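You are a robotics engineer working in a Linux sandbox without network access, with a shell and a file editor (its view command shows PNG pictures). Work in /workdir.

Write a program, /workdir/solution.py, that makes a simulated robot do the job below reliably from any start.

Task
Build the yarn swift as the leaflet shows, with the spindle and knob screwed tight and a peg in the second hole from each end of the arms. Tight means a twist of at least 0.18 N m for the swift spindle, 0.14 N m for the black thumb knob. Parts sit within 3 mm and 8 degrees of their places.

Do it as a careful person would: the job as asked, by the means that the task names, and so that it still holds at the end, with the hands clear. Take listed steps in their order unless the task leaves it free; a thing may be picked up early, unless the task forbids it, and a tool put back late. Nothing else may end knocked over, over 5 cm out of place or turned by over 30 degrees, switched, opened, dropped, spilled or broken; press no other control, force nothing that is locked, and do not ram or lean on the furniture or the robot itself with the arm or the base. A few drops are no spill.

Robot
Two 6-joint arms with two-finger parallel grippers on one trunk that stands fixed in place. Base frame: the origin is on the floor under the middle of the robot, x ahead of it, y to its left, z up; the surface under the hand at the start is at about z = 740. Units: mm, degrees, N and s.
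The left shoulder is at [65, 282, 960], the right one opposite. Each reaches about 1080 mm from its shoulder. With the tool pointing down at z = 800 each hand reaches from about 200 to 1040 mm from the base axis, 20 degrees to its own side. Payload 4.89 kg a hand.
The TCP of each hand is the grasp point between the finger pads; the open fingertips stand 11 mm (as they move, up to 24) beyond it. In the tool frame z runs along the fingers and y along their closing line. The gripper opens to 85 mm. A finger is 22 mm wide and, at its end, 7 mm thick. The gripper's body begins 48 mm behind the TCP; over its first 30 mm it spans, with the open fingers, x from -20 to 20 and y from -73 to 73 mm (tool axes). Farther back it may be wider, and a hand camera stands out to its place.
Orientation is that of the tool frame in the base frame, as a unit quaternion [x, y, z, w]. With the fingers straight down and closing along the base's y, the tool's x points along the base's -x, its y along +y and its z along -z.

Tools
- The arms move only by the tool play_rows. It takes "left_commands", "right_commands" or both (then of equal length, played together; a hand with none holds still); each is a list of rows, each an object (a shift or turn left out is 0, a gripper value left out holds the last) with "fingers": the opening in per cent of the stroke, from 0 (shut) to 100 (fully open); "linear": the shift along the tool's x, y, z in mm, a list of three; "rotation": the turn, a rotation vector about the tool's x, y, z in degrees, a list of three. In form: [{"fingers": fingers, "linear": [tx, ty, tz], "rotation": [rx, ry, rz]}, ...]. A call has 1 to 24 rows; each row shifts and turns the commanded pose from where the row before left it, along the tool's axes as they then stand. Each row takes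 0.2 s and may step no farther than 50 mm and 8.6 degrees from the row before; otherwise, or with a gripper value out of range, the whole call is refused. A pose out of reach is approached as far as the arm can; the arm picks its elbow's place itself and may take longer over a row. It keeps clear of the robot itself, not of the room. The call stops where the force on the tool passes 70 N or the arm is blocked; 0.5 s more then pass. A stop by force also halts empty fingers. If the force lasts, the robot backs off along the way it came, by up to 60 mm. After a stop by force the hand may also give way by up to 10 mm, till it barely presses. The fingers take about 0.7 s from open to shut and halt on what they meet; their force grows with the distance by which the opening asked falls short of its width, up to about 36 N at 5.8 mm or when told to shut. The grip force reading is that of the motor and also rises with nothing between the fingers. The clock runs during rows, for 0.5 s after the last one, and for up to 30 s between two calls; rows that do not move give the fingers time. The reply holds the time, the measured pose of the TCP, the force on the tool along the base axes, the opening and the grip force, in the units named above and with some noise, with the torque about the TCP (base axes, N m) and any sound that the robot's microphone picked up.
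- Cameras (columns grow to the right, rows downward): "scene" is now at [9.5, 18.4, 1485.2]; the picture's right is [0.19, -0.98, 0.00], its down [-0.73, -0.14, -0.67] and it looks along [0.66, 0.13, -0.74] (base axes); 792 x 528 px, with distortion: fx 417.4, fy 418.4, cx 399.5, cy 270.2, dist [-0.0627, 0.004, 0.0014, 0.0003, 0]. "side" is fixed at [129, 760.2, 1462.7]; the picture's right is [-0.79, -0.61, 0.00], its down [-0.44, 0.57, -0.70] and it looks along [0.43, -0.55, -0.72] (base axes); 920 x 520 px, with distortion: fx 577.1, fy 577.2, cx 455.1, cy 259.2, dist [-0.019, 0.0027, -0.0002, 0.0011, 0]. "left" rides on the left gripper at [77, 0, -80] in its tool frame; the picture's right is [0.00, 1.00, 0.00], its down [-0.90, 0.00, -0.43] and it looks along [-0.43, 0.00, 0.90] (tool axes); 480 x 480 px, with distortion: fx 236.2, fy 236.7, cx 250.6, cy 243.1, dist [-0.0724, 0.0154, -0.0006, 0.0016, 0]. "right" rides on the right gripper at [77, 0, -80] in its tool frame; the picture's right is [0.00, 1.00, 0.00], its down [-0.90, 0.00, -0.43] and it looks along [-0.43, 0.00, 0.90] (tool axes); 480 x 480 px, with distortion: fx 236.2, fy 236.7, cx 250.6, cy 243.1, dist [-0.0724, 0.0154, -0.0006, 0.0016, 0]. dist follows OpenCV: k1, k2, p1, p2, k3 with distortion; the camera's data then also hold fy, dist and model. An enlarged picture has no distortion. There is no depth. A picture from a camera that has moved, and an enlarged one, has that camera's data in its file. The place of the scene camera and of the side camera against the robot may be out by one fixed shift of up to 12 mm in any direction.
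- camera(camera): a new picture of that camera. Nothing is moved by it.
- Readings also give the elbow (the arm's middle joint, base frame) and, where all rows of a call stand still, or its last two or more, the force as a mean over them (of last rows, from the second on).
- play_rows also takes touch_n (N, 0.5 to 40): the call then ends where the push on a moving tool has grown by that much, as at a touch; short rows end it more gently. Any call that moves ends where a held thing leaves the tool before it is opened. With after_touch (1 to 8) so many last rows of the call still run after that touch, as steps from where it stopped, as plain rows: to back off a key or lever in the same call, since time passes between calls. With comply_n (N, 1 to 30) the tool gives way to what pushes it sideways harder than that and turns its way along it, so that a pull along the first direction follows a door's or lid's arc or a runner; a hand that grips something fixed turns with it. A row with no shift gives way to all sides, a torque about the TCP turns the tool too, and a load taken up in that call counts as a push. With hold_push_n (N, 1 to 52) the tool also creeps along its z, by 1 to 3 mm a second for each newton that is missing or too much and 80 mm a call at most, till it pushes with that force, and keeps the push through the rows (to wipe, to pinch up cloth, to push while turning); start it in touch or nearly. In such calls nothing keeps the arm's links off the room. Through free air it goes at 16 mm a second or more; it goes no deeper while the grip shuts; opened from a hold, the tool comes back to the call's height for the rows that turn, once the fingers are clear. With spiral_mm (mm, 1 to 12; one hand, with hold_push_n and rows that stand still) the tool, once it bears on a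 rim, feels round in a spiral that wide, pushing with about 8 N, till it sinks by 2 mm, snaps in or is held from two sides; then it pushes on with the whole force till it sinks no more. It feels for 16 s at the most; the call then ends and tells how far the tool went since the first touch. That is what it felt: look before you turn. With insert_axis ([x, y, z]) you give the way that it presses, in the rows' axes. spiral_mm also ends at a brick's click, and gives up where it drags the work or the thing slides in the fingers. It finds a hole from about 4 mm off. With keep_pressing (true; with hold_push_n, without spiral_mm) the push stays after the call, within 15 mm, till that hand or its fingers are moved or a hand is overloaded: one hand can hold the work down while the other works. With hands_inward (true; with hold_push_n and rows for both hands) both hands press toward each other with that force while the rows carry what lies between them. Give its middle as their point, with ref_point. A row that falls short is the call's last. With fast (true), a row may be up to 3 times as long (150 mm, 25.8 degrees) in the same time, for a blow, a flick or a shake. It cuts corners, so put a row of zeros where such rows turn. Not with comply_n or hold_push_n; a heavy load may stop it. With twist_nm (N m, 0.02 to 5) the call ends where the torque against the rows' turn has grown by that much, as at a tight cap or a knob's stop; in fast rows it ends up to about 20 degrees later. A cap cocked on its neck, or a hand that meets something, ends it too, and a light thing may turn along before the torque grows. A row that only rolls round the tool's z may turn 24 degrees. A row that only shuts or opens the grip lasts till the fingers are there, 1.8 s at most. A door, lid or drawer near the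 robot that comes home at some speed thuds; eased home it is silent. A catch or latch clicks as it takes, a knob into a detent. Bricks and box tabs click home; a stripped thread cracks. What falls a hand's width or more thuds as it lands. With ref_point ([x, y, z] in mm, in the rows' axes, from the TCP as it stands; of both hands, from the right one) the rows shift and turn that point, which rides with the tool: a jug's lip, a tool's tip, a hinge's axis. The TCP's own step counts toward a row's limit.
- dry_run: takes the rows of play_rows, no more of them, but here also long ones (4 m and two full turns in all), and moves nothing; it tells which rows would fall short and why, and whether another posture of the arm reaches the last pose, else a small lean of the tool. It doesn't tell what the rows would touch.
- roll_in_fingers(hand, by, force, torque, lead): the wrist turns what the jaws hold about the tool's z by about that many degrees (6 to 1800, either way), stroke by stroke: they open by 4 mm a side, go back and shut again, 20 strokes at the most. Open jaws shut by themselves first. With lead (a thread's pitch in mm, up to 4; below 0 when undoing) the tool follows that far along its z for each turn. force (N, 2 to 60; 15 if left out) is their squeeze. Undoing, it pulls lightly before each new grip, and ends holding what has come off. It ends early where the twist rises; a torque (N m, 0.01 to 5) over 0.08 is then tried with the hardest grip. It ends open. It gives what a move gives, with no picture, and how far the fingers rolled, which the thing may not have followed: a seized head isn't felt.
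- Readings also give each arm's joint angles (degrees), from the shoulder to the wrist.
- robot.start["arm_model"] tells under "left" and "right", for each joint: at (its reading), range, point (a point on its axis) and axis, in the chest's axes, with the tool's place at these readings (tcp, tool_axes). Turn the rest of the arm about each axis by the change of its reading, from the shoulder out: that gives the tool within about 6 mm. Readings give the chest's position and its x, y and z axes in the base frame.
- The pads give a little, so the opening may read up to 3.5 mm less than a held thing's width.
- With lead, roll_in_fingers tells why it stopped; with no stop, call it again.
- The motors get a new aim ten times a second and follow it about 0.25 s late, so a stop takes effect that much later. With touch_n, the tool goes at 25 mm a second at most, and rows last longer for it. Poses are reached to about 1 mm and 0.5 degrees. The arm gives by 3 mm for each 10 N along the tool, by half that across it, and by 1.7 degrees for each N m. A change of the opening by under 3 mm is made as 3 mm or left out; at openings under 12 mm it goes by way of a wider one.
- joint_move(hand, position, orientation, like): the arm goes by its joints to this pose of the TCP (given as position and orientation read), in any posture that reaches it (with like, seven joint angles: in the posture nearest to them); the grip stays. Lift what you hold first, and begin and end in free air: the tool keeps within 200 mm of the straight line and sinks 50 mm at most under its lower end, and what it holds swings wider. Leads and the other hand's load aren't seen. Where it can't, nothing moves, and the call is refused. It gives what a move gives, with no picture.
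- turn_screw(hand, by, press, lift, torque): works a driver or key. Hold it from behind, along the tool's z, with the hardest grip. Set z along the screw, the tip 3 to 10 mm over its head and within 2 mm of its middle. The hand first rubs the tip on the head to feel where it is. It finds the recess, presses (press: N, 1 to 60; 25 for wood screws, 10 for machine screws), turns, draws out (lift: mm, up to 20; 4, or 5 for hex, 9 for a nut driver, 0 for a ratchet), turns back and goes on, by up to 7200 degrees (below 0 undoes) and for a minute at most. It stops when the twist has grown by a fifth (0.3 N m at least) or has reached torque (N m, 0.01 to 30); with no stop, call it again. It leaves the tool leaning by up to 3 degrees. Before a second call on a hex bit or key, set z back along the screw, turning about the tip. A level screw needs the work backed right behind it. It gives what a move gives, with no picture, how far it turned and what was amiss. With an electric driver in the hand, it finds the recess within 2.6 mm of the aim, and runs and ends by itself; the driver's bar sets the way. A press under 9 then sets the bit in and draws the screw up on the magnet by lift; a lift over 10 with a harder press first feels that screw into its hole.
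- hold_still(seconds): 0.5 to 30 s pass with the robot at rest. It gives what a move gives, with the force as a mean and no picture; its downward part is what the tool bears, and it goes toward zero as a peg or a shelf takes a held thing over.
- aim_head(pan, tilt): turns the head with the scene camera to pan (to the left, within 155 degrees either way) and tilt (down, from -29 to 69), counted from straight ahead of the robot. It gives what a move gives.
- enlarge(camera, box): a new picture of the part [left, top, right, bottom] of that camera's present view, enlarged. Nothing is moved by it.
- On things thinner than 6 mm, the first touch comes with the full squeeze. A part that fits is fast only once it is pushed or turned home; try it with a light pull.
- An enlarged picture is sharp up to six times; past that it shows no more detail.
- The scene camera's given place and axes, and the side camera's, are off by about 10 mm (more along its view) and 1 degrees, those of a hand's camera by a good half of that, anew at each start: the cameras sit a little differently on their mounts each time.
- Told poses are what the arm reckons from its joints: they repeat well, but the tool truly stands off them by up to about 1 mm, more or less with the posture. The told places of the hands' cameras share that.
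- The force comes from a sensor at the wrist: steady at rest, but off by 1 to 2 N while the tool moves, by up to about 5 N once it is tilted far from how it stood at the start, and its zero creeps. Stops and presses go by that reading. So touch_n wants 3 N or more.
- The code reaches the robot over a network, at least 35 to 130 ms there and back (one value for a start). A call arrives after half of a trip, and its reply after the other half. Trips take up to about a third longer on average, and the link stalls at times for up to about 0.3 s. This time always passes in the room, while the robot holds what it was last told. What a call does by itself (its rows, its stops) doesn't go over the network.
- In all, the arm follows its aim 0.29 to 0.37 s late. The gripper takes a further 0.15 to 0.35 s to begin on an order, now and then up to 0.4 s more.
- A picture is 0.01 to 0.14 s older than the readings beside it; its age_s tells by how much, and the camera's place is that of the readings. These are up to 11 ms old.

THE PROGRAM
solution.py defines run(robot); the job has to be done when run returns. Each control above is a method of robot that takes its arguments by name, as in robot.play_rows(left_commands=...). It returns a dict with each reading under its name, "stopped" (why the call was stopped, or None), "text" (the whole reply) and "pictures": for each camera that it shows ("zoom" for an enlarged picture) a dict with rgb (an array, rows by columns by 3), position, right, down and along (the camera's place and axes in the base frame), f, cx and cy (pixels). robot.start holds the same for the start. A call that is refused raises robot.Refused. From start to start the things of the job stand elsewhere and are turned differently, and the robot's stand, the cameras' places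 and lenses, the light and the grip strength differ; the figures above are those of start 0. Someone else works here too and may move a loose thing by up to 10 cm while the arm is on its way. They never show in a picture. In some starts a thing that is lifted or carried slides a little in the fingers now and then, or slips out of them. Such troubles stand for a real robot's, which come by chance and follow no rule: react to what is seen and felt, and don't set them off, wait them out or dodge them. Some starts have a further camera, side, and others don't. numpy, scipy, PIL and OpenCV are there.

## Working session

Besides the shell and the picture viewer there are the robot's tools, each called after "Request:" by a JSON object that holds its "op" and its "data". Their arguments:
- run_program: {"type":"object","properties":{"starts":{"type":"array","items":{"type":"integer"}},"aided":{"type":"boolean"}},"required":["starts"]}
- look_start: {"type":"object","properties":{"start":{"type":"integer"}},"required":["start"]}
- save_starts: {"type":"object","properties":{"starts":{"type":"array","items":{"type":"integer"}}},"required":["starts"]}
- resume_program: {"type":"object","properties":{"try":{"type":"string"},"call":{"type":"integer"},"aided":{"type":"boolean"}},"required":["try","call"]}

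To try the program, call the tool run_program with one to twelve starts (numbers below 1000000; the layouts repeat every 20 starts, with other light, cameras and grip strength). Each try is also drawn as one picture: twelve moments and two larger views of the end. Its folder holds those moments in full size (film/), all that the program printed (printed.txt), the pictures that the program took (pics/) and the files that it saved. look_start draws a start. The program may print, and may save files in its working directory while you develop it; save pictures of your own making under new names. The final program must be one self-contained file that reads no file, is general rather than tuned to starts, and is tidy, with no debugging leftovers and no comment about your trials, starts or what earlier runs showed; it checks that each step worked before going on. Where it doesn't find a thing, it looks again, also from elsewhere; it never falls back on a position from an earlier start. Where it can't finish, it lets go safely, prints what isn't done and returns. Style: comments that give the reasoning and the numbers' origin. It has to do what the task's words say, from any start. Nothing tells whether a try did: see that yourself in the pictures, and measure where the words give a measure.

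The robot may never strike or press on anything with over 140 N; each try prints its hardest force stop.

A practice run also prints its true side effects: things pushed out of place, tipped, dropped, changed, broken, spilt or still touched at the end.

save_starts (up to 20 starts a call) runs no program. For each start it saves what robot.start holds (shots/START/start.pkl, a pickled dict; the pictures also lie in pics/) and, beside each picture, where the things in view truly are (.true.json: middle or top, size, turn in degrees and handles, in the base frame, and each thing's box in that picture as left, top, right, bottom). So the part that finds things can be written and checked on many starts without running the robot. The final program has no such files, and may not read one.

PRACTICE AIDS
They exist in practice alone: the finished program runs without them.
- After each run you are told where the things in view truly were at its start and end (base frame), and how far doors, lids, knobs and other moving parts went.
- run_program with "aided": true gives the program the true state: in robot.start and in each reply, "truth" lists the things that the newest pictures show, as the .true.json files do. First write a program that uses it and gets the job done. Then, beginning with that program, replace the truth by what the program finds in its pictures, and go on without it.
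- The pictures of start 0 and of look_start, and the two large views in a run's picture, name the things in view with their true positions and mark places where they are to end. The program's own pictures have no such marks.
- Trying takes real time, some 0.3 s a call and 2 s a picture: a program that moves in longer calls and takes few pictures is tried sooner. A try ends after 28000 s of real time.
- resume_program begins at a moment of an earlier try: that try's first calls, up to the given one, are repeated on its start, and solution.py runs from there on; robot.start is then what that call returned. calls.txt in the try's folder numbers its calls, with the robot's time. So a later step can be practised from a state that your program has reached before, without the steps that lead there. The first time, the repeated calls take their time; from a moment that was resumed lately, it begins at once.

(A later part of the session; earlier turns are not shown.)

```bash
cd /workdir && cat src/f_job.py
```

```text
# ------------------------------------------------------------------ building

# Heights of the parts' undersides in the finished swift: sums of the parts'
# heights, the half-laps sharing one level.
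SEATS = {part: TABLE + height for part, height in (
    (NOTCHED_FOOT, 0), (CROSS_FOOT, 0), (SPINDLE, 2), (SPACER, 40), (RING, 62),
    (PALE_ARM, 71), (DARK_ARM, 71), (WASHER, 89), (KNOB, 99), (PEG, 73))}
FEET_TOP, ARMS_TOP, ROD_TOP = TABLE + 24, TABLE + 89, TABLE + 110

# How each part goes in, in heights of its underside: where it meets the swift,
# where it is safely engaged and would fall home by itself, and how low it is
# carried.  mark is the feature aimed at, and touch the force that ends the way.
Way = namedtuple("Way", "mouth engaged end mark touch")
WAYS = {part: Way(ROD_TOP, ROD_TOP - 8, SEATS[part], ROD_TIP, 5) for part in (SPACER, RING, PALE_ARM, WASHER)}
WAYS[CROSS_FOOT] = Way(FEET_TOP, FEET_TOP - 15, SEATS[CROSS_FOOT], None, 5)
WAYS[DARK_ARM] = Way(ROD_TOP, ROD_TOP - 17, SEATS[DARK_ARM], ROD_TIP, 5)  # its bore begins 9 up, over its notch
WAYS[SPINDLE] = Way(FEET_TOP, FEET_TOP - 7, SEATS[SPINDLE] + 5, FOOT_HOLE, 4)
WAYS[KNOB] = Way(ROD_TOP, ROD_TOP - 1.5, SEATS[KNOB] + 6.5, ROD_TIP, 4)
WAYS[PEG] = Way(ARMS_TOP, ARMS_TOP - 11, SEATS[PEG] + 1, PEG_HOLE, 4)

# Both threads (M6 and M8) take six turns.  The twist aimed at is over twice the
# task's figure, since a reading may be out by 0.1 N m, and more from a leaning hand.
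Thread = namedtuple("Thread", "pitch needed aim")
THREADS = {SPINDLE: Thread(1.0, 0.18, 0.46), KNOB: Thread(1.25, 0.14, 0.32)}
TURNS = 6
STROKE_YAWS = 145.0, -120.0  # keeps the last joint inside its range of 175 either way


class Builder(Bench):
    """Puts the swift together."""

    stuck = None              # the pose of a part that has stopped short on the swift
    side_error = np.zeros(3)  # by how much the waiting left camera is off at the swift

    # ---- the place to build on

    def sight_foot(self):
        """The notched foot as well as a camera that is not yet calibrated can see it."""
        sightings = []
        for hand, place in self.lookouts(NOTCHED_FOOT):
            sightings += self.survey(hand, place, BARS)[1][NOTCHED_FOOT]
            merit, pose = max(sightings, key=lambda pair: pair[0], default=(0, None))
            if merit > TRUE_BAR:
                break
        if merit < LIKELY:
            raise GiveUp("the notched foot is nowhere to be seen")
        return upright(at_height(pose.p, TABLE + 1), pose.yaw)

    def choose_site(self):
        """The place on the bare table with the most room for the cross of arms."""
        foot = self.find(NOTCHED_FOOT)
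        view, _ = self.survey(self.left, (min(foot.p[0], 650) - 20, foot.p[1], TABLE + 400), BARS)
        free = look_up(view.mask("table"), view.project(self.GROUND)) > 0.5
        # The foot's own place counts as free, with the strip that its height hides.
        u, v, _ = np.moveaxis(np.abs(foot.inverse().points(self.GROUND)), 2, 0)
        free |= (u < NOTCHED_FOOT.length / 2 + 18) & (v < NOTCHED_FOOT.width / 2 + 16)
        self.relief[free & (self.relief != BOARD)] = 0
        # Lying diagonally, the cross needs the least width between the boards.
        span = int(PALE_ARM.length / 2 / np.sqrt(2) / self.CELL)
        cross = np.eye(2 * span + 1, dtype=np.uint8)
        room = cv2.erode(room_in(free, self.CELL), cross | cross[::-1])
        # 25 mm of room is a must and 60 is plenty; in between, room is traded
        # for the right hand's reach, which ends near 880.
        far = np.linalg.norm((self.GROUND - self.right.base)[..., :2], axis=-1)
        merit = (3 * np.minimum(room, 25) + 0.3 * np.minimum(room, 60) + 0.05 * room
                 - 0.5 * np.maximum(far - 800, 0) - 0.06 * np.linalg.norm(self.GROUND - [520, 0, TABLE], axis=-1))
        best = np.unravel_index(merit.argmax(), merit.shape)
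        if room[best] < 15:
            raise Trouble("there is no room on the table to build")
        return self.GROUND[best]

    # ---- the swift so far

    def note(self, part, pose):
        """Records a part in the swift; all the others share its axis."""
        self.built[part] = pose
        self.loose = [known for known in self.loose if known.part is not part]
        for other, known in self.built.items():
            self.built[other] = Pose(at_height(pose.p, known.p[2]), known.R)

    def check(self, hand, part, spread=8.0, spin=8.0):
        """Measures a part of the swift again in its seat; tells whether it is there."""
        known = self.built[part]
        pose, quality = fit(part, [hand.view_of(part, known)], known,
                            (spread, spread, 0, 0, 0, 0 if part.round else spin), effort=int(300 * spread))
        if quality > GOOD:
            self.note(part, pose)
        return quality > GOOD

    def look_over(self, hand, part):
        """Looks at a part of the swift from above, and from farther if it has shifted."""
        for height, spread, spin in ((110, 8, 8), (220, 30, 45)):
            self.hover(hand, Pose(self.built[part].points(Z * part.height) + [45, 0, height], downward()))
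            if self.check(hand, part, spread, spin):
                return True
        return False

    def find_swift(self, hand, part):
        """Measures a part of the swift again; if it is not there, the whole may have been moved."""
        if self.look_over(hand, part):
            return
        bar = PALE_ARM if PALE_ARM in self.built else NOTCHED_FOOT
        known = self.built[bar]
        self.hover(hand, Pose(at_height(known.p, TABLE + 420), downward()))
        for merit, pose in spot(bar, hand.view(), middle(bar, known).p[2], (8, 6, 0, 0, 0, 3)):
            if merit > POSSIBLE and np.linalg.norm(pose.p - known.p) < 160:
                move = upright(pose.p, known.yaw + wrap(pose.yaw - known.yaw, 180)) @ known.inverse()
                self.built = {other: move @ old for other, old in self.built.items()}
                self.pegs = {hole: move @ old for hole, old in self.pegs.items()}
                break
        if not self.look_over(hand, part):
            raise GiveUp(f"the {part.name} is no longer in its place")

    def follow_feet(self):
        """Notes how far the feet have turned along with a screw, which is clockwise."""
        foot = self.built[NOTCHED_FOOT]
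        self.post()
        pose, quality = fit(NOTCHED_FOOT, [self.left.view(foot.p, 330)], foot @ upright((0, 0, 0), -35),
                            (5, 5, 0, 0, 0, 42), effort=6000)
        if quality > 0.25:
            for part, across in ((NOTCHED_FOOT, 0), (CROSS_FOOT, 90)):
                self.built[part] = upright(foot.p, pose.yaw + across)

    def is_seated(self, part, seat, slack=3.0):
        """Whether two views show a part in its seat; if so, it is recorded there."""
        hand, lean = self.hand_for(part), 0 if part.round else 6
        self.built[part] = seat
        for _ in range(2):
            known = self.built[part].shifted(Z * 3)
            pose, quality = fit(part, self.stereo(hand, part, known), known,
                                (8, 8, 11, lean, lean, lean), effort=6000)
            if quality > GOOD or not self.look_over(hand, part):
                break
        del self.built[part]
        if quality <= GOOD:
            return False
        askew = not part.round and abs(wrap(pose.yaw - seat.yaw, 180)) > 4.5
        if abs(pose.p[2] - seat.p[2]) > slack or pose.tilt > 5.5 or askew:
            self.stuck = pose
            return False
        self.note(part, upright(at_height(pose.p, seat.p[2]), pose.yaw))
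        return True

    # ---- setting parts in

    def watch(self, front, hole, mark):
        """Measures the lower end of a held spindle or peg from two sides; tells whether it could.

        The hand's own picture, `front`, shows how it stands between the pads, where
        a tapered peg has a degree of play, but cannot tell a tilt toward itself from
        a slide.  The left camera can; it is first lined up on the hole, which
        cancels its errors.
        """
        hand, side = self.right, self.left.view(hole.p + Z * 30, 110)
        seen, quality = fit(mark, [side], hole, (7, 7, 0, 0, 0, 0), Pose(hole.p, side.camera.R), effort=2000)
        if quality > GOOD:
            self.side_error = seen.p - hole.p
        side.camera = side.camera.shifted(-self.side_error)
        pose, play = hand.load, 1.5 if hand.part is PEG else 0
        # The first fit allows for a slide and a pivot on the pads, 55 mm up the part.
        # With its height known, the sharper picture has the last word on its place.
        for view, spread, pivot, effort in ((side, (4, 0, 15, 0, 13, 0), 55, 18000),
                                            (front, (3, 3, 0, play, 0, 0), 20, 3000),
                                            (side, (3.5, 0, 2, 0, 2, 0), 20, 2000),
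                                            (front, (1.2, 1, 0, 0, 0, 0), 20, 300)):
            pose, quality = fit(hand.part.lower_end(42), [view], pose, spread,
                                Pose(pose.points(Z * pivot), hand.pose.R), effort)
            if quality < GOOD:
                return False
        hand.held = hand.pose.inverse() @ pose
        return True

    def aim(self, hand, below, goal):
        """The held part's pose in the mouth, from a last look; None if that shows something amiss."""
        part, way = hand.part, WAYS[hand.part]
        if not part.tall:
            hand.measure_grip()
            if not self.check(hand, below):
                return None
        mouth = Pose(at_height(goal().p, way.mouth), goal().R)
        if not way.mark:
            return mouth
        spread, front = 6 if part.tall else 2.5, hand.view(mouth.p, 60)
        seen, quality = fit(way.mark, [front], mouth, (spread, spread, 0, 0, 0, 0), effort=1200)
        if part.tall:
            return seen if quality > GOOD and self.watch(front, seen, way.mark) else None
        return seen if quality > 0.4 else mouth

    def approach(self, hand, below, goal, yaw, shift, spin=0.0):
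        """Brings the held part over its mouth, and returns that; goal() is reckoned from the part `below`."""
        part = hand.part
        # A disc or a bar is first held to one side, where it does not hide its target.
        aside = turn(Z * yaw) @ ([0, 0, 0] if part.tall else [45, 0, 0] if part.round else [0, 55, 0])
        for _ in range(4):
            over = Pose(at_height(goal().p, WAYS[part].mouth + 25) + aside, goal().R)
            if part.tall and np.linalg.norm(hand.load.p - over.p) > 30:  # it may have slid far on the way
                self.hover(hand, hand.holding_pose(over.shifted(Z * 45), yaw))
                hand.measure_slide()
            self.hover(hand, hand.holding_pose(over, yaw))
            mouth = self.aim(hand, below, goal)
            if mouth:
                mouth = mouth.shifted(shift) @ upright((0, 0, 0), spin)
                hand.go(hand.holding_pose(mouth.shifted(Z * 20), yaw))
                return mouth
            self.find_swift(hand, below)
        raise Trouble(f"the place for the {part.name} cannot be made out")

    def insert(self, part, below, goal, yaw=0.0):
        """Lowers the held part into the swift under a touch guard."""
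        hand, way = self.hand_for(part), WAYS[part]
        # The chamfers take up 0.7 mm.  Should it meet the rim, it tries on two rings round
        # about, first along the tool's x, in which the camera judges the part least well.
        for radius, angle in [(0, 0)] + [(r, angle) for r in (1.1, 2.2) for angle in (0, 180, 60, 240, 120, 300)]:
            shift, spin = turn(Z * (yaw + angle)) @ X * radius, 0.7 * radius * np.cos(np.radians(angle))
            hand.land(self.approach(hand, below, goal, yaw, shift, spin).shifted(Z * 6), (0.25, 0.25))
            # Slowly through the mouth and onto the seat; a disc goes faster in between.
            for z, step in ((way.engaged - 1, 1.2), (way.end + 4, 4.0 if part.round else 1.2), (way.end, 1.0)):
                z = max(z, way.end)
                if hand.load.p[2] > z + 0.8 and hand.lower(z, step, touch_n=way.touch):
                    break
            if hand.load.p[2] < way.engaged:
                return
            print(f"the {part.name} stopped {hand.load.p[2] - way.end:.0f} mm short; trying again")
            hand.lower(way.mouth + 14, 3.0)
        raise Trouble(f"the {part.name} does not go in")

    def insert_peg(self, arm, end, yaw):
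        """Eases the held peg into its hole, to 1 mm over its seat.

        The loose arms tip under 0.6 N at the hole, far below any touch guard, and
        if they snap back, or a peg drops in askew, all pegs are shaken out.  So
        the left camera watches the next hole in the arm for any sag.  The peg is
        aimed a little outward: a tipping arm moves its hole that way, and frees itself.
        """
        hand, way = self.right, WAYS[PEG]
        station = end * (161 if self.built[arm].R[1, 0] * end > 0 else 95)  # the neighbour on the camera's side

        def neighbour(known):
            view = self.left.view(known.p, 110)
            return fit(PEG_HOLE, [view], known, (6, 0, 8, 0, 0, 0), upright(known.p, view.camera.yaw), effort=1500)[0]

        self.post(*self.built[arm].points([[end * SECOND_HOLE, 0, arm.height], [station, 0, arm.height]]))
        radial = self.built[arm].R @ X * end
        for outward in (0.25, 0.25, 0.6, -0.1, 0.25, 1.0, -0.5, 0.25):
            mouth = self.approach(hand, arm, lambda: self.hole(arm, end), yaw, radial * outward)
            level = neighbour(self.built[arm].moved([station, 0, arm.height]).shifted(self.side_error))
            # The tenon has 0.45 mm of room; only across the arm does the hole give way.
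            hand.land(upright(mouth.p, heading(radial)), (0.12, 0.3))
            # If at all, it catches where the chamfers end, 2 mm down.
            for z in (way.mouth - 3, way.mouth - 4.5, way.mouth - 7, way.end):
                touched = hand.lower(z, 3.1, touch_n=way.touch)
                # The arms tip over the ring's edge, 20 mm from their middle.
                sag = (level.p - neighbour(level).p)[2] * (SECOND_HOLE - 20) / (abs(station) - 20)
                if touched or abs(sag) > 0.7:
                    hand.lower(hand.load.p[2] + max(sag, 1.0), 0.7)
                    break
            if hand.load.p[2] < way.engaged:
                return
            print("the peg catches in its hole; trying again")
            hand.lower(way.mouth + 2, 1.0)
            hand.lower(way.mouth + 14, 4.0)
        raise Trouble("the peg does not go in")

    def attempt(self, part, place, is_there, lean=0.0):
        """Fetches a part, places it and looks for it in its place, anew after any trouble."""
        hand, carried = self.hand_for(part), True
        for _ in range(8):
            # A part that has stopped short is taken from there; if that fails, it is looked for afresh.
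< truncated lines 271-321 >
...ips
        in the fingers.
        """
        hand, pitch, (width, (level,)) = self.right, THREADS[part].pitch, GRIPS[part]

        def grip(turned):
            z = SEATS[part] + pitch * max(turns - turned, 0) + level + reach(width)
            return Pose(at_height(self.built[part].p, z), downward(yaw_of(hand.pose)))

        hand.open(width + 20)
        self.travel(hand, Pose(at_height(self.built[part].p, ROD_TOP + 60), downward()))
        if hand.go(grip(0), 4.0, touch_n=6):
            raise Trouble(f"the fingers cannot get round the {part.name}")
        turned = 0.0
        while turned < turns + 1.5:
            hand.go(grip(turned), 5.0)
            hand.play(hand.roll(STROKE_YAWS[0]) + [{}, {"fingers": 0}])
            if abs(hand.width - width) > 3:
                raise Trouble(f"the {part.name} is not between the fingers")
            # Half a millimetre more than the thread's lead keeps about 2 N on it.
            hand.play([{"linear": [0, 0, 0.75 * pitch + 0.5]}])
            # A stop takes 0.3 s, so the last strokes are slow; one that comes
            # well before the seat can be there is only a jolt.
            last = turned > turns - 1.0
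            for _ in range(3):
                stopped = hand.play(hand.roll(STROKE_YAWS[1], 8 if last else 23), twist_nm=0.07 if last else 0.12)
                stroke = (STROKE_YAWS[0] - yaw_of(hand.pose)) / 360
                seated = stopped and turned + stroke > turns - 0.15
                if seated or not stopped:
                    break
            turned += max(stroke, 0.3)
            hand.open(width + 12)
            if seated:
                break
        self.lift_off()

    def lift_off(self):
        """Raises the open right hand over the rod and turns it back."""
        hand = self.right
        hand.go(Pose(at_height(hand.pose.p, ROD_TOP + 55), hand.pose.R), 20.0)
        hand.go(Pose(hand.pose.p, downward(yaw_of(hand.pose))))
        hand.play(hand.roll(0.0))

    def twist(self, tool, centre, aim, press):
        """Grips at `tool` and turns about `centre` up to the aim, pressing down; returns the twist reached.

        It turns in single steps, since after a twist stop the wrist comes back a little.
        """
        hand, opening = self.right, self.right.width
        hand.settle(tool.shifted(Z * 20))
        if hand.go(tool, 3.0, touch_n=6):
            raise Trouble("the fingers cannot get round the screw")
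        force, torque = np.mean([(hand.feel(), hand.torque) for _ in range(2)], axis=0)
        hand.shut()
        twists, best, total = [0.0], 0.0, 0.0
        # It ends at the aim; or if nothing resists; or once the fingers slip round,
        # whereby they creep down and would come to rub on what lies below.
        while best < aim and total < (66 if best > 0.09 else 30) and hand.pose.p[2] > tool.p[2] - 2.8:
            missing = np.clip(press - (hand.force - force)[2], -6, 8) * (press > 0)
            angle = 0 if missing > 4 and len(twists) < 4 else 6
            # The arm yields 0.3 mm for each newton along the tool.
            hand.play(hand.swing(centre, -angle, -Z * 0.3 * missing))
            lever = np.cross(hand.pose.p - centre, hand.force - force) / 1000
            twists.append(float((hand.torque - torque + lever)[2]))
            best, total = max(best, np.mean(twists[-2:])), total + angle
        hand.open(opening)
        return best

    def tighten_spindle(self):
        """By its knurled collar, while the left hand holds the base by the end of a foot."""
        hand, centre, collar = self.right, self.built[SPINDLE].points(Z * 36), 25.2
        self.follow_feet()
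        # The hand leans away from the left one, so that the rod passes the palm.
        # The fingers' lower corners are then 3.5 mm over the feet.
        tool = backed(Pose(centre, downward(78, -25)), reach(collar) - 6.5)
        hand.open(collar + 16)
        self.travel(hand, Pose(at_height(tool.p, ROD_TOP + 45), tool.R))
        if not self.take_hold(self.end_grasp(self.left, NOTCHED_FOOT, 45, 122, -180)):
            raise Trouble("the left hand cannot get round the foot")
        twist = self.twist(tool, centre, THREADS[SPINDLE].aim, 0.0)
        self.recover(self.left)
        self.park(self.left)
        self.lift_off()
        return twist

    def tighten_knob(self):
        """The arms now cover the feet, so a press holds the base: 0.034 N m for each newton, its weight included."""
        hand, centre = self.right, self.built[KNOB].points(Z * 10)
        tool = backed(Pose(centre, downward(90)), reach(KNOB.width) - 6)
        hand.open(KNOB.width + 16)
        self.travel(hand, Pose(at_height(tool.p, ROD_TOP + 45), tool.R))
        twist = self.twist(tool, centre, THREADS[KNOB].aim, 5.0)
        self.lift_off()
        self.follow_feet()
        return twist

    # ---- the leaflet's steps

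    def lay_foot(self):
        """The notched foot goes to a clear place, notch up; it also serves to calibrate the cameras."""
        hand = self.left
        self.survey(self.right, (600, -250, TABLE + 440), SMALL)
        # The foot may lie on a board or on the table, so its height is in doubt at first.
        self.retry(lambda: self.calibrate(hand, self.sight_foot(), 3.0))
        site = self.retry(self.choose_site)

        def place():
            yaw = 45.0 if yaw_of(hand.pose) > 0 else -45.0
            # Across first and round afterward, so that its ends sweep over bare table.
            self.travel(hand, hand.pose.shifted((site - hand.load.p) * [1, 1, 0]))
            hand.measure_grip()
            self.set_down(hand, upright(site, yaw), yaw)

        def is_there():
            seated = self.is_seated(NOTCHED_FOOT, upright(site, 45.0 if hand.origin[1] > 0 else -45.0), slack=7.0)
            if seated and np.linalg.norm(self.built[NOTCHED_FOOT].p - site) > 10:
                del self.built[NOTCHED_FOOT]
            return NOTCHED_FOOT in self.built

        self.attempt(NOTCHED_FOOT, place, is_there)
        for hand in (self.right, self.left):
            self.note(NOTCHED_FOOT, self.retry(lambda: self.calibrate(hand, self.built[NOTCHED_FOOT], 0.5)))

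    def stack(self, part, below, along=None, across=0.0):
        """Sets a part onto the swift; a bar lies along or across the bar `along`."""
        def goal():
            return upright(at_height(self.built[below].p, SEATS[part]), self.built[along].yaw + across if along else 0)

        def place():
            self.insert(part, below, goal, 0.0 if part.round else wrap(goal().yaw, 180))
            self.let_go(self.hand_for(part))

        self.attempt(part, place, lambda: self.is_seated(part, goal()))

    def screw_in(self, part, below, tighten):
        hand, thread = self.right, THREADS[part]

        def home():
            return upright(at_height(self.built[below].p, SEATS[part]))

        def place():
            nonlocal turns
            self.post()
            # The spindle is held square to the left camera; the knob so that a long stroke follows.
            self.insert(part, below, home, 0.0 if part is SPINDLE else 120.0)
            # The thread is started before letting go, by a short stroke if the hand is slanted.
            start = yaw_of(hand.pose)
            angle = -45 if hand.pose.tilt < 155 else STROKE_YAWS[1] - start
            hand.play(hand.swing(hand.load.p, angle, Z * (thread.pitch * angle / 240 - 0.5)), twist_nm=0.3)
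            turns = TURNS - (start - yaw_of(hand.pose)) / 360
            self.let_go(hand)
            self.lift_off()

        turns = TURNS
        self.attempt(part, place, lambda: self.is_seated(part, home().shifted(Z * turns * thread.pitch), slack=5.0))
        self.note(part, upright(at_height(self.built[part].p, SEATS[part])))
        for tries in range(6):
            try:
                if turns:
                    self.run_down(part, turns)
                twist = tighten() if self.look_over(hand, part) else 0.0
                # Weak fingers slip before the aim, but gain a little with each go; so less need be to spare.
                if twist > max(1.7 - 0.3 * tries, 1) * thread.needed and self.is_seated(part, home()):
                    print(f"the {part.name} is tight at {twist:.2f} N m")
                    return
                print(f"the {part.name} is not tight yet")
                turns = 0.0 if 0.12 < twist and not self.stuck else 0.2
            except Trouble as trouble:
                print(f"{trouble}; trying again")
                self.recover(hand)
                turns = min(turns, 2.0)
            self.built.setdefault(part, home())
            self.stuck = None
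            self.look_over(hand, part)
        raise GiveUp(f"the {part.name} does not come tight")

    def look_over_arms(self):
        """Measures the cross of arms, which turns freely; only their colours tell the two apart."""
        self.find_swift(self.right, DARK_ARM)
        view, seen = self.right.view(), self.built[DARK_ARM]

        def likeness(yaw):
            return sum(colour_match(arm, view, seen.p[None], turn(Z * (yaw + across))[None])[0]
                       for arm, across in ((DARK_ARM, 0), (PALE_ARM, 90)))

        yaw = max((seen.yaw, seen.yaw + 90), key=likeness)
        for arm, across in ((DARK_ARM, 0), (PALE_ARM, 90)):
            self.built[arm] = self.built[arm] @ upright((0, 0, 0), wrap(yaw + across - self.built[arm].yaw, 180))
            self.check(self.right, arm, 3, 3)
        self.pegs = {hole: self.hole(*hole) for hole in self.pegs}

    def square_arms(self):
        """Swings the arms back over the feet, as in the leaflet, if they have turned."""
        self.look_over_arms()
        for _ in range(3):
            angle = wrap(self.built[NOTCHED_FOOT].yaw - self.built[PALE_ARM].yaw, 180)
            if abs(angle) < (5 if self.pegs else 3):
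                return
            # 55 mm out and with the camera over the knob, the hand clears both knob and pegs.
            self.move_swift(self.end_grasp(self.right, PALE_ARM, -45 - angle / 2, 55), (PALE_ARM, DARK_ARM), angle)
            self.look_over_arms()

    def hole(self, arm, end):
        return upright(at_height(self.built[arm].points(X * end * SECOND_HOLE), SEATS[PEG]))

    def peg_is_in(self, arm, end):
        """Whether a peg stands down in that hole, and at rest; if so, it is recorded.

        The left camera looks first; where something is in its way, the right one.
        """
        hole = self.pegs[arm, end] = self.hole(arm, end)
        self.post(hole.points(Z * 30))
        tops = []
        for _ in range(8):
            view = self.left.view(hole.points(Z * 65), 150)
            pose, quality = fit(PEG, [view], hole.shifted(self.side_error), (7, 14, 0, 0, 0, 6),
                                Pose(hole.p, view.camera.R), effort=4000)
            tops.append(pose.points(Z * PEG.height))
            if quality < 0.5 or len(tops) > 1 and np.linalg.norm(tops[-1] - tops[-2]) < 0.7:
                break
        else:  # it goes on rocking, and only a new grip will calm it
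            self.stuck = self.pegs.pop((arm, end))
            return False
        if quality < 0.5 or abs(pose.p[2] - self.side_error[2] - hole.p[2]) > 2.5 or pose.tilt > 3:
            pose, quality = fit(PEG, self.stereo(self.right, PEG, hole), hole, (10, 10, 16, 14, 14, 0),
                                hole.moved(Z * 16), effort=20000)
            if quality < 0.5 or pose.p[2] - hole.p[2] > 3 or pose.tilt > 5:
                self.stuck = pose if quality > 0.5 else None
                del self.pegs[arm, end]
        return (arm, end) in self.pegs

    def count_pegs(self):
        """Looks whether the pegs that have been set are still in their holes."""
        self.park(self.right)
        for hole in list(self.pegs):
            if not self.peg_is_in(*hole):
                print("a peg has come out of its hole")
                self.stuck, self.lost[PEG] = None, self.built[KNOB].p

    def set_peg(self, arm, end):
        hand = self.right
        # For a hole beyond the reach of an upright hand the fingers point outward.
        tool = Pose(self.hole(arm, end).p + Z * 125, downward())
        excess = np.linalg.norm(hand.overreach(tool))
        lean = min(np.degrees(excess / 200), 32.0)
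        yaw = heading(tool.p - hand.base) if excess else 0.0

        def place():
            self.insert_peg(arm, end, yaw)
            self.let_go(hand)

        def is_there():
            if self.peg_is_in(arm, end):
                return True
            # Whatever upset this peg may have moved the arms and the other pegs.
            self.look_over_arms()
            self.count_pegs()
            return self.peg_is_in(arm, end)

        if PEG not in self.lost or not self.peg_is_in(arm, end):
            self.attempt(PEG, place, is_there, lean)

    def set_pegs(self):
        """The holes farthest from the pegs' board come first, so that no peg is passed over."""
        holes = [(arm, end) for arm in (PALE_ARM, DARK_ARM) for end in (1, -1)]
        self.square_arms()
        for _ in range(5):
            for hole in sorted(holes, key=lambda hole: -self.hole(*hole).p @ [0.3, 1, 0]):
                if hole not in self.pegs:
                    self.set_peg(*hole)
            self.square_arms()
            self.count_pegs()
            if len(self.pegs) == len(holes):
                return
        raise GiveUp("not all pegs stay in their holes")

    def steps(self):
        return [("lay the notched foot", self.lay_foot),
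                ("fit the cross foot", lambda: self.stack(CROSS_FOOT, NOTCHED_FOOT, NOTCHED_FOOT, 90)),
                ("screw in the spindle", lambda: self.screw_in(SPINDLE, CROSS_FOOT, self.tighten_spindle)),
                ("slide on the spacer", lambda: self.stack(SPACER, SPINDLE)),
                ("slide on the nylon ring", lambda: self.stack(RING, SPACER)),
                ("slide on the pale arm", lambda: self.stack(PALE_ARM, RING, NOTCHED_FOOT)),
                ("fit the dark arm", lambda: self.stack(DARK_ARM, PALE_ARM, PALE_ARM, 90)),
                ("slide on the washer", lambda: self.stack(WASHER, DARK_ARM)),
                ("screw on the knob", lambda: self.screw_in(KNOB, WASHER, self.tighten_knob)),
                ("set the four pegs", self.set_pegs)]


def run(robot):
    builder = Builder(robot)
    steps = builder.steps()
    for number, (name, step) in enumerate(steps):
        try:
            step()
            print(f"done: {name}")
        except (GiveUp, Trouble, robot.Refused) as reason:
            print(f"stopped, because {reason}")
            print("not done: " + "; ".join(later[0] for later in steps[number:]))
            break
    for hand in (builder.right, builder.left):
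        try:
            builder.recover(hand)
            builder.park(hand)
        except (Trouble, robot.Refused) as reason:
            print(f"the {hand.side} hand stays where it is, because {reason}")
```

```bash
cd /workdir && sed -n 265,325p src/f_job.py
```

```text
    def attempt(self, part, place, is_there, lean=0.0):
        """Fetches a part, places it and looks for it in its place, anew after any trouble."""
        hand, carried = self.hand_for(part), True
        for _ in range(8):
            # A part that has stopped short is taken from there; if that fails, it is looked for afresh.
            stuck, self.stuck, carried = carried and self.stuck, None, False
            try:
                if stuck:
                    grasps = self.standing_grasps(part, stuck, lean)
                    self.pick(part, stuck, self.plan_grasp(hand, part, stuck, grasps))
                else:
                    self.fetch(part, lean)
                carried = True
                place()
            except Trouble as trouble:
                print(f"{trouble}; starting this step again")
                if isinstance(trouble, Slipped):
                    self.lost[part] = self.working.pose.p
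                self.recover(self.working)
                self.use(hand)
            if carried or stuck:
                left_at = hand.pose.p
                if is_there():
                    return
                print(f"the {part.name} is not in its place")
                self.lost.setdefault(part, left_at)
        raise GiveUp(f"the {part.name} could not be fitted")

    def recover(self, hand):
        """Puts back what the hand still holds, and raises the hand."""
        part = hand.part
        try:
            if part:
                hand.go(hand.pose.shifted(Z * 15), 5.0)
                self.set_down(hand, *hand.origin)
                self.note_loose(part, hand.origin[0])
        except Trouble as trouble:
            print(trouble)
        hand.open(hand.width + 14)
        hand.go(Pose(at_height(hand.pose.p, max(hand.pose.p[2], TABLE + 230)), hand.pose.R), 20.0)

    def retry(self, action):
        for _ in range(4):
            try:
                return action()
            except Trouble as trouble:
                print(f"{trouble}; trying again")
                last = trouble
        raise GiveUp(str(last))

    # ---- screwing

    def run_down(self, part, turns):
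        """Spins a screw down in strokes of the wrist until it seats, in about that many turns.

        The twist stop of 0.07 N m lies under the 0.1 at which the thin rod slips
        in the fingers.
        """
        hand, pitch, (width, (level,)) = self.right, THREADS[part].pitch, GRIPS[part]
```

```bash
cd /workdir && sed -n 1,340p src/e_bench.py
```

```text
# ------------------------------------------------------- finding and picking

BARS = (NOTCHED_FOOT, CROSS_FOOT, PALE_ARM, DARK_ARM)
SMALL = (SPINDLE, PEG, SPACER, RING, WASHER, KNOB)
BOARD = 6.0     # thickness of the parts boards
SOCKETED = 7.0  # height at which spindle and pegs stand in their sockets
GOOD = 0.33     # least quality of a true fit; clutter reaches about 0.25
TRUE_BAR = 0.56  # a loose bar fits with 0.75, and with 0.5 on the other one of its colour
LIKELY = 0.27   # in a whole picture a true part has a merit of 0.3 to 0.8 ...
POSSIBLE = 0.15  # ... and less only in shadow or half hidden
CERTAIN = 0.55  # no other thing passes for it with so high a merit

# Width at the place gripped, and heights of the fingertips above the part's
# underside, the best first.  Flat parts are taken nearly to the ground, since
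# they may slide; spindle and pegs so that their tops stay clear of the palm.
GRIPS = {NOTCHED_FOOT: (40, (4, 11)), CROSS_FOOT: (40, (4, 11)),
         PALE_ARM: (34, (2.5, 7, 10)), DARK_ARM: (34, (2.5, 7, 10)),
         SPACER: (34, (6,)), RING: (42, (1.5,)), WASHER: (24, (1.5,)), KNOB: (30, (4,)),
         SPINDLE: (8, (50,)), PEG: (15.5, (46,))}
# A bar is held just beside its notch (half a notch 20.5, half a finger 11 and
# 4.5 to spare), which leaves its middle hole in plain view of the camera.
BESIDE_NOTCH = 36.0
# A lying part is taken at this pitch and stands after a quarter turn, at -38.
# Both keep the hand and its camera 25 mm or more over the table.
SLANT = 52.0

Sighting = namedtuple("Sighting", "merit part pose")
# room is what the hand has to spare on all sides; lift how far it starts back from its pose.
Grasp = namedtuple("Grasp", "hand tool width opening room lift")


def room_in(free, cell):
    """For each cell of a map, its distance from the nearest one that is not free."""
    free = cv2.morphologyEx(free.astype(np.uint8), cv2.MORPH_CLOSE, np.ones((3, 3)))
    free[[0, -1]] = free[:, [0, -1]] = 0
    return cv2.distanceTransform(free, cv2.DIST_L2, 5) * cell


class Bench:
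    """Knows where the things on the table are, and fetches them."""

    CELL = 4.0
    GROUND = np.stack(np.meshgrid(np.arange(250, 1050, CELL), np.arange(-750, 650, CELL), [TABLE],
                                  indexing="ij"), axis=-1)[:, :, 0]

    def __init__(self, robot):
        self.left, self.right = Hand(robot, "left"), Hand(robot, "right")
        self.loose = []    # the last sightings of the parts that are still to be fitted
        self.built = {}    # parts in the swift
        self.pegs = {}     # pegs in the swift, by hole
        self.sockets = []  # the sockets that have been emptied
        self.lost = {}     # the places over which parts left the fingers unplanned
        self.tried = []    # tool poses of the grasps that have failed since the last good one
        self.homes = {}    # where the parts were first taken from
        self.relief = np.full(self.GROUND.shape[:2], np.nan)  # 0 where table has been seen, BOARD where board
        self.working = None

    def hand_for(self, part):
        return self.right if part.round else self.left

    def other(self, hand):
        return self.left if hand is self.right else self.right

    def fixed(self):
        """What stays where it is, as (part, pose)."""
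        return (list(self.built.items()) + [(PEG, pose) for pose in self.pegs.values()]
                + [(SOCKET, pose) for pose in self.sockets])

    def things(self, merit=0.0):
        return self.fixed() + [(known.part, known.pose) for known in self.loose if known.merit > merit]

    def poses_of(self, *parts):
        return [known.pose for known in self.loose if known.part in parts]

    # ---- moving about

    def obstacles(self, but=None):
        return np.vstack([pose.points(part.body()) for part, pose in self.things() if pose is not but] + [[0, 0, 0]])

    def travel(self, hand, target):
        """Takes a hand to a pose; the other one first makes way, if it is near."""
        other = self.other(hand)
        if min(np.linalg.norm(backed(pose, way).p - other.pose.p)
               for pose in between(hand.pose, target, 30.0) for way in (0, 120, 240)) < 190:
            self.park(other)
        self.cross(hand, target)

    def cross(self, hand, target):
        """Up, across and down, no higher than it takes to clear all by 12 mm."""
        points, boxes = self.obstacles(), hand.boxes()

        def clear(start, end):
            return all(clearance(pose, boxes, points) > 12 for pose in between(start, end, 15.0))

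        if not clear(hand.pose, target):
            for z in max(hand.pose.p[2], target.p[2]) + np.arange(0, 300, 10):
                start, end = (Pose(at_height(pose.p, z), pose.R) for pose in (hand.pose, target))
                if clear(start, end):
                    break
            for pose, low in ((start, hand.pose), (end, target)):
                if z > low.p[2] + 1:
                    hand.go(pose)
        hand.go(target)

    def hover(self, hand, target):
        """Travels to a pose for looking, drawn within reach and raised until it is clear."""
        points, boxes = self.obstacles(), hand.boxes()
        target = target.shifted(-hand.overreach(target))
        while clearance(target, boxes, points) < 14:
            target = target.shifted(Z * 5)
        self.travel(hand, target)

    def park(self, hand):
        """Out to its own side, above everything, and out of the other's way."""
        self.cross(hand, Pose(np.array([450.0, hand.outward * 480, TABLE + 270]), downward()))

    def post(self, *targets):
        """Stands the left camera beside the swift, where no peg hides those points from it."""
        def camera(angle):
            if targets:  # as close as the right hand allows: nearly 4 pixels to the mm
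                return at_height(targets[0], TABLE) + turn(Z * angle) @ [0, 330, 295]
            return self.built[NOTCHED_FOOT].p + turn(Z * angle) @ [0, 450, 330]

        def room(angle):
            gaps = [np.linalg.norm(target + unit(camera(angle) - target) * way - peg.points(Z * height))
                    for target in targets for way in range(80, 260, 10)
                    for peg in self.pegs.values() for height in (60, 80, 97)]
            return min(gaps + [24])

        angle = max((0, 8, -8, 16, -16, 24), key=room)
        # Pitched like this, its own fingers hide nothing up to the pegs' tops.
        axes = downward(angle - 90, -45)
        tool = Pose(camera(angle) - axes @ self.left.eye.p, axes)
        if np.linalg.norm(tool.p - self.left.pose.p) > 10:
            self.left.open()
            self.travel(self.left, tool)

    def use(self, hand):
        """Moves the other hand aside.  The left one waits where it sees the swift from the side."""
        if hand is not self.working:
            self.park(self.other(hand))
            if hand is self.right and NOTCHED_FOOT in self.built:
                self.post()
            self.working = hand

    # ---- finding

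    def survey(self, hand, place, parts):
        """Looks down from `place` and notes where those parts lie."""
        self.use(hand)
        hand.open()
        self.hover(hand, Pose(np.array(place, float), downward()))
        view, seen = hand.view(), {}
        for surface, height in (("table", 0), ("board", BOARD)):
            self.relief[look_up(view.mask(surface), view.project(self.GROUND + Z * height)) > 0.5] = height
        for part, pose in self.fixed():
            view.blank(part, pose)
        for part in parts:
            if part in self.built:
                continue
            level = TABLE + (SOCKETED if part.tall else BOARD / 2) + part.height / 2
            spread = (4, 4, 0, 0, 0, 0) if part.tall else (4, 4, 4, 15, 15, 0) if part.round else (8, 6, 6, 0, 3, 3)
            seen[part] = self.sift(part, spot(part, view, level, spread, count=8 if part in (PEG, KNOB) else 4))
            self.merge(part, [Sighting(merit, part, pose) for merit, pose in seen[part] if merit > LIKELY], view)
        return view, seen

    def merge(self, part, new, view):
        """Keeps the best of a part's old and new sightings; one that this picture should show and does not, fades."""
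        old = [known for known in self.loose if known.part is part]

        def same(one, others):
            return [other for other in others if np.linalg.norm(other.pose.p - one.pose.p) < 25]

        merged = [one._replace(merit=max(other.merit for other in same(one, old + [one]))) for one in new]
        merged += [one._replace(merit=one.merit / (1 + view.shows(one.pose.points(part.body()))))
                   for one in old if not same(one, new)]
        merged.sort(key=lambda one: -one.merit)
        self.loose = ([known for known in self.loose if known.part is not part]
                      + [one for one in merged[:4 - len(self.pegs) if part is PEG else 1] if one.merit > POSSIBLE])

    def sift(self, part, sightings):
        """Drops faint sightings, and those of a knob that are really of a black socket."""
        sockets = self.sockets + self.poses_of(PEG, SPINDLE) if part is KNOB else []
        return [(merit, pose) for merit, pose in sightings if merit > POSSIBLE
                and all(np.linalg.norm((middle(part, pose).p - socket.p)[:2]) > 21 for socket in sockets)]

    def spot_fallen(self, part, view):
        """Sightings of a part on its side, or on top of something else."""
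        for other, pose in self.things(CERTAIN):
            if other is not part:
                view.blank(other, pose)
        if part.round:
            spread = (4, 4, 8, 6, 14, 0) if part.tall else (4, 4, 4, 15, 15, 0)
            found = spot(part, view, TABLE + (BOARD + part.width) / 2, spread, lying=True, count=8)
        else:
            found = [(merit, pose.shifted(Z * (part.width - part.height) / 2)) for merit, pose
                     in spot(part.rolled(90)[0], view, TABLE + (BOARD + part.width) / 2, (14, 8, 8, 0, 8, 4))]
        if not part.tall:
            spread = (4, 4, 14, 25, 25, 0) if part.round else (14, 8, 20, 10, 14, 4)
            for level in (25, 55, 85):
                found += spot(part, view, TABLE + level + part.height / 2, spread, count=2)
        return self.sift(part, found)

    def lookouts(self, part):
        """Hands and places to look from: where it fell, over the swift and the parts last seen, then all over.

        The camera sees from 20 degrees behind the vertical to 37 ahead, so the
        hand stands short of the farthest part.
        """
        own = self.hand_for(part)
        if part in self.lost:
            yield own, at_height(self.lost[part], TABLE + 330)
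            if self.built:  # with the camera right over it, all four corners between the feet show
                yield own, at_height(self.built[NOTCHED_FOOT].p, TABLE + 260) + X * own.eye.p[0]
        known = np.array([pose.p for pose in self.poses_of(*(SMALL if part.round else BARS))])
        if len(known):
            far, centre = known[:, 0].max(), (known.min(0) + known.max(0)) / 2
            if part.round:
                yield own, (min(far - 105, centre[0] + 40), centre[1], TABLE + 330)
            else:
                yield own, (centre[0], centre[1], TABLE + 400)
        for hand in (own, self.other(own)):
            for x, y, z in ((600, 250, 440), (480, -150, 340), (720, -150, 340), (720, 100, 340),
                            (480, 100, 340), (480, 420, 340), (720, 400, 340)):
                yield hand, (x, hand.outward * y, TABLE + z)

    def arm_points(self):
        """Points on the arms of the swift, which overhang the table."""
        return np.vstack([self.built[arm].points(arm.body()) for arm in (PALE_ARM, DARK_ARM) if arm in self.built]
                         + [[0, 0, 0]])

    def stereo(self, hand, part, guess):
        """Two pictures of a part from about 130 mm apart, and from a side where the arms do not hide it."""
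        yaw, centre = 0.0 if part.round else wrap(guess.yaw, 180), middle(part, guess).p
        above = centre + Z * (part.height / 2 + 150 if part.tall and guess.tilt < 45 else 210)
        ways = [(yaw, 47, 65)]  # a direction, and how far back and to each side the camera stands
        if part.round and part not in self.built:
            ways += [(angle, 75, 55) for angle in sorted(range(-165, 181, 15), key=abs)]
        arms = cKDTree(self.arm_points())

        def eyes(angle, back, side):
            return above + np.array([[-back, side, 0], [-back, -side, 0]]) @ turn(Z * angle).T

        def merit(way):
            # A long part's edges tell its distance only if they run across the line between the two places.
            across = np.linalg.norm(np.cross(guess.axis, turn(Z * way[0]) @ Y)) * part.tall
            gap = min(arms.query(np.linspace(centre, eye, 30))[0].min() for eye in eyes(*way))
            return min(gap, 30) + 10 * min(across, 0.7)

        way, views = max(ways, key=merit), []
        axes = downward(np.clip(way[0], -110, 110))
        for place in sorted(eyes(*way) - axes @ hand.eye.p, key=lambda p: np.linalg.norm(p - hand.pose.p)):
            self.hover(hand, Pose(place, axes))
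            views.append(hand.view_of(part, guess))
        return views

    def inspect(self, hand, part, guess, fallen=False):
        """The pose of a loose part from close by, or None if it is not there."""
        pose, quality = measure_loose(part, self.stereo(hand, part, guess), guess, fallen)
        if quality < (GOOD if part.round else TRUE_BAR):
            return None
        # The way it must be resting tells its height better than the pictures do.
        height = pose.p[2] - TABLE
        # A narrow bar's roll is judged less well than its slope.
        slope = np.degrees(abs(pose.R[2, 0]))
        if (pose.tilt < 8 if part.round else slope < 1.8 and pose.tilt < 4.8) and height < SOCKETED + 3:
            rest = 0 if height < BOARD / 2 else SOCKETED if part.tall else BOARD
            return upright(at_height(pose.points(Z * part.height), TABLE + rest), pose.yaw)
        return pose

    def note_loose(self, part, pose):
        """Records a part that has been seen from close by, in place of what was taken to be there."""
        body = cKDTree(pose.points(part.body())[:, :2])

        def is_replaced(known):
            near = body.query(middle(known.part, known.pose).p[:2])[0] < 14
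            return (near or part is not PEG) if known.part is part else (near and known.merit < CERTAIN)

        self.loose = [Sighting(0.7, part, pose)] + [known for known in self.loose if not is_replaced(known)]

    def find(self, part):
        """Looks for a part from one place after another, the likeliest sightings first."""
        empty = []
        for number, (hand, place) in enumerate(self.lookouts(part)):
            fallen = part in self.lost or number >= 2
            view, seen = self.survey(hand, place, SMALL if part.round else BARS)
            sightings = [(merit, pose) for merit, pose in seen[part] if merit > (POSSIBLE if fallen else LIKELY)]
            if part is PEG:  # those nearest the swift first, while there is room beside it
                sightings = [(merit + (2 + pose.p[1] / 300) * (merit > 0.45), pose) for merit, pose in sightings]
            if fallen:
                sightings += self.spot_fallen(part, view)
            tries = 0
            for _, guess in sorted(sightings, key=lambda pair: -pair[0]):
                centre = middle(part, guess).p
                if tries == 3 or any(np.linalg.norm(centre - p) < 12 for p in empty):
                    continue
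                pose = self.inspect(hand, part, guess, fallen)
                if pose:
                    self.note_loose(part, pose)
                    return pose
                empty.append(centre)
                tries += 1
        raise GiveUp(f"the {part.name} is nowhere to be seen")

    def calibrate(self, hand, foot, doubt):
        """Finds the camera's mounting error from six views of the foot's hole.

        Turning the hand separates a shift of the camera from the hole's place;
        pitching it and changing the distance separate a turn from a shift.
        """
        notch = Z * NOTCHED_FOOT.height / 2
        self.use(hand)
        hand.open()
        self.hover(hand, Pose(foot.points(notch) + [50, 0, 230], downward()))
        foot, quality = fit(NOTCHED_FOOT, [hand.view()], foot, (30, 30, 0, 0, 0, 6), effort=6000)
        if quality < GOOD:
            raise Trouble("the notched foot is not where it was")
        hole, height, views, marks = foot.points(notch), foot.points(notch)[2], [], []
        for yaw, pitch, offset in ((0, 0, (50, 0, 230)), (0, 20, (100, 70, 150)), (0, -20, (-40, -70, 150)),
                                   (-50, 0, (40, 0, 140)), (55, 0, (10, 0, 140)), (110, 0, (60, 0, 140))):
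            yaw *= -hand.outward
            self.hover(hand, Pose(hole + turn(Z * yaw) @ offset, downward(yaw, pitch)))
            view = hand.view(hole, 90)
            mark, _ = fit(FOOT_HOLE, [view], upright(hole), (24, 24, 0, 0, 0, 0), effort=5000)
            mark, quality = fit(FOOT_HOLE, [view], mark, (2, 2, 12, 0, 0, 0), Pose(mark.p, view.camera.R), effort=300)
            if quality < 0.55:
                raise Trouble("the foot's hole was not seen")
            views.append(view)
            marks.append(np.array(view.project(mark.p)))
            hand.mount, hole, misses = solve_mount(views, marks, height, doubt)
        # A foot that lay still leaves 0.1 to 0.6 mm.
        if misses.max() > 1.2:
            hand.mount = np.zeros(6)
            raise Trouble("the foot moved while the camera was calibrated")
        return upright(at_height(hole, height) - notch, foot.yaw)

    # ---- picking
```

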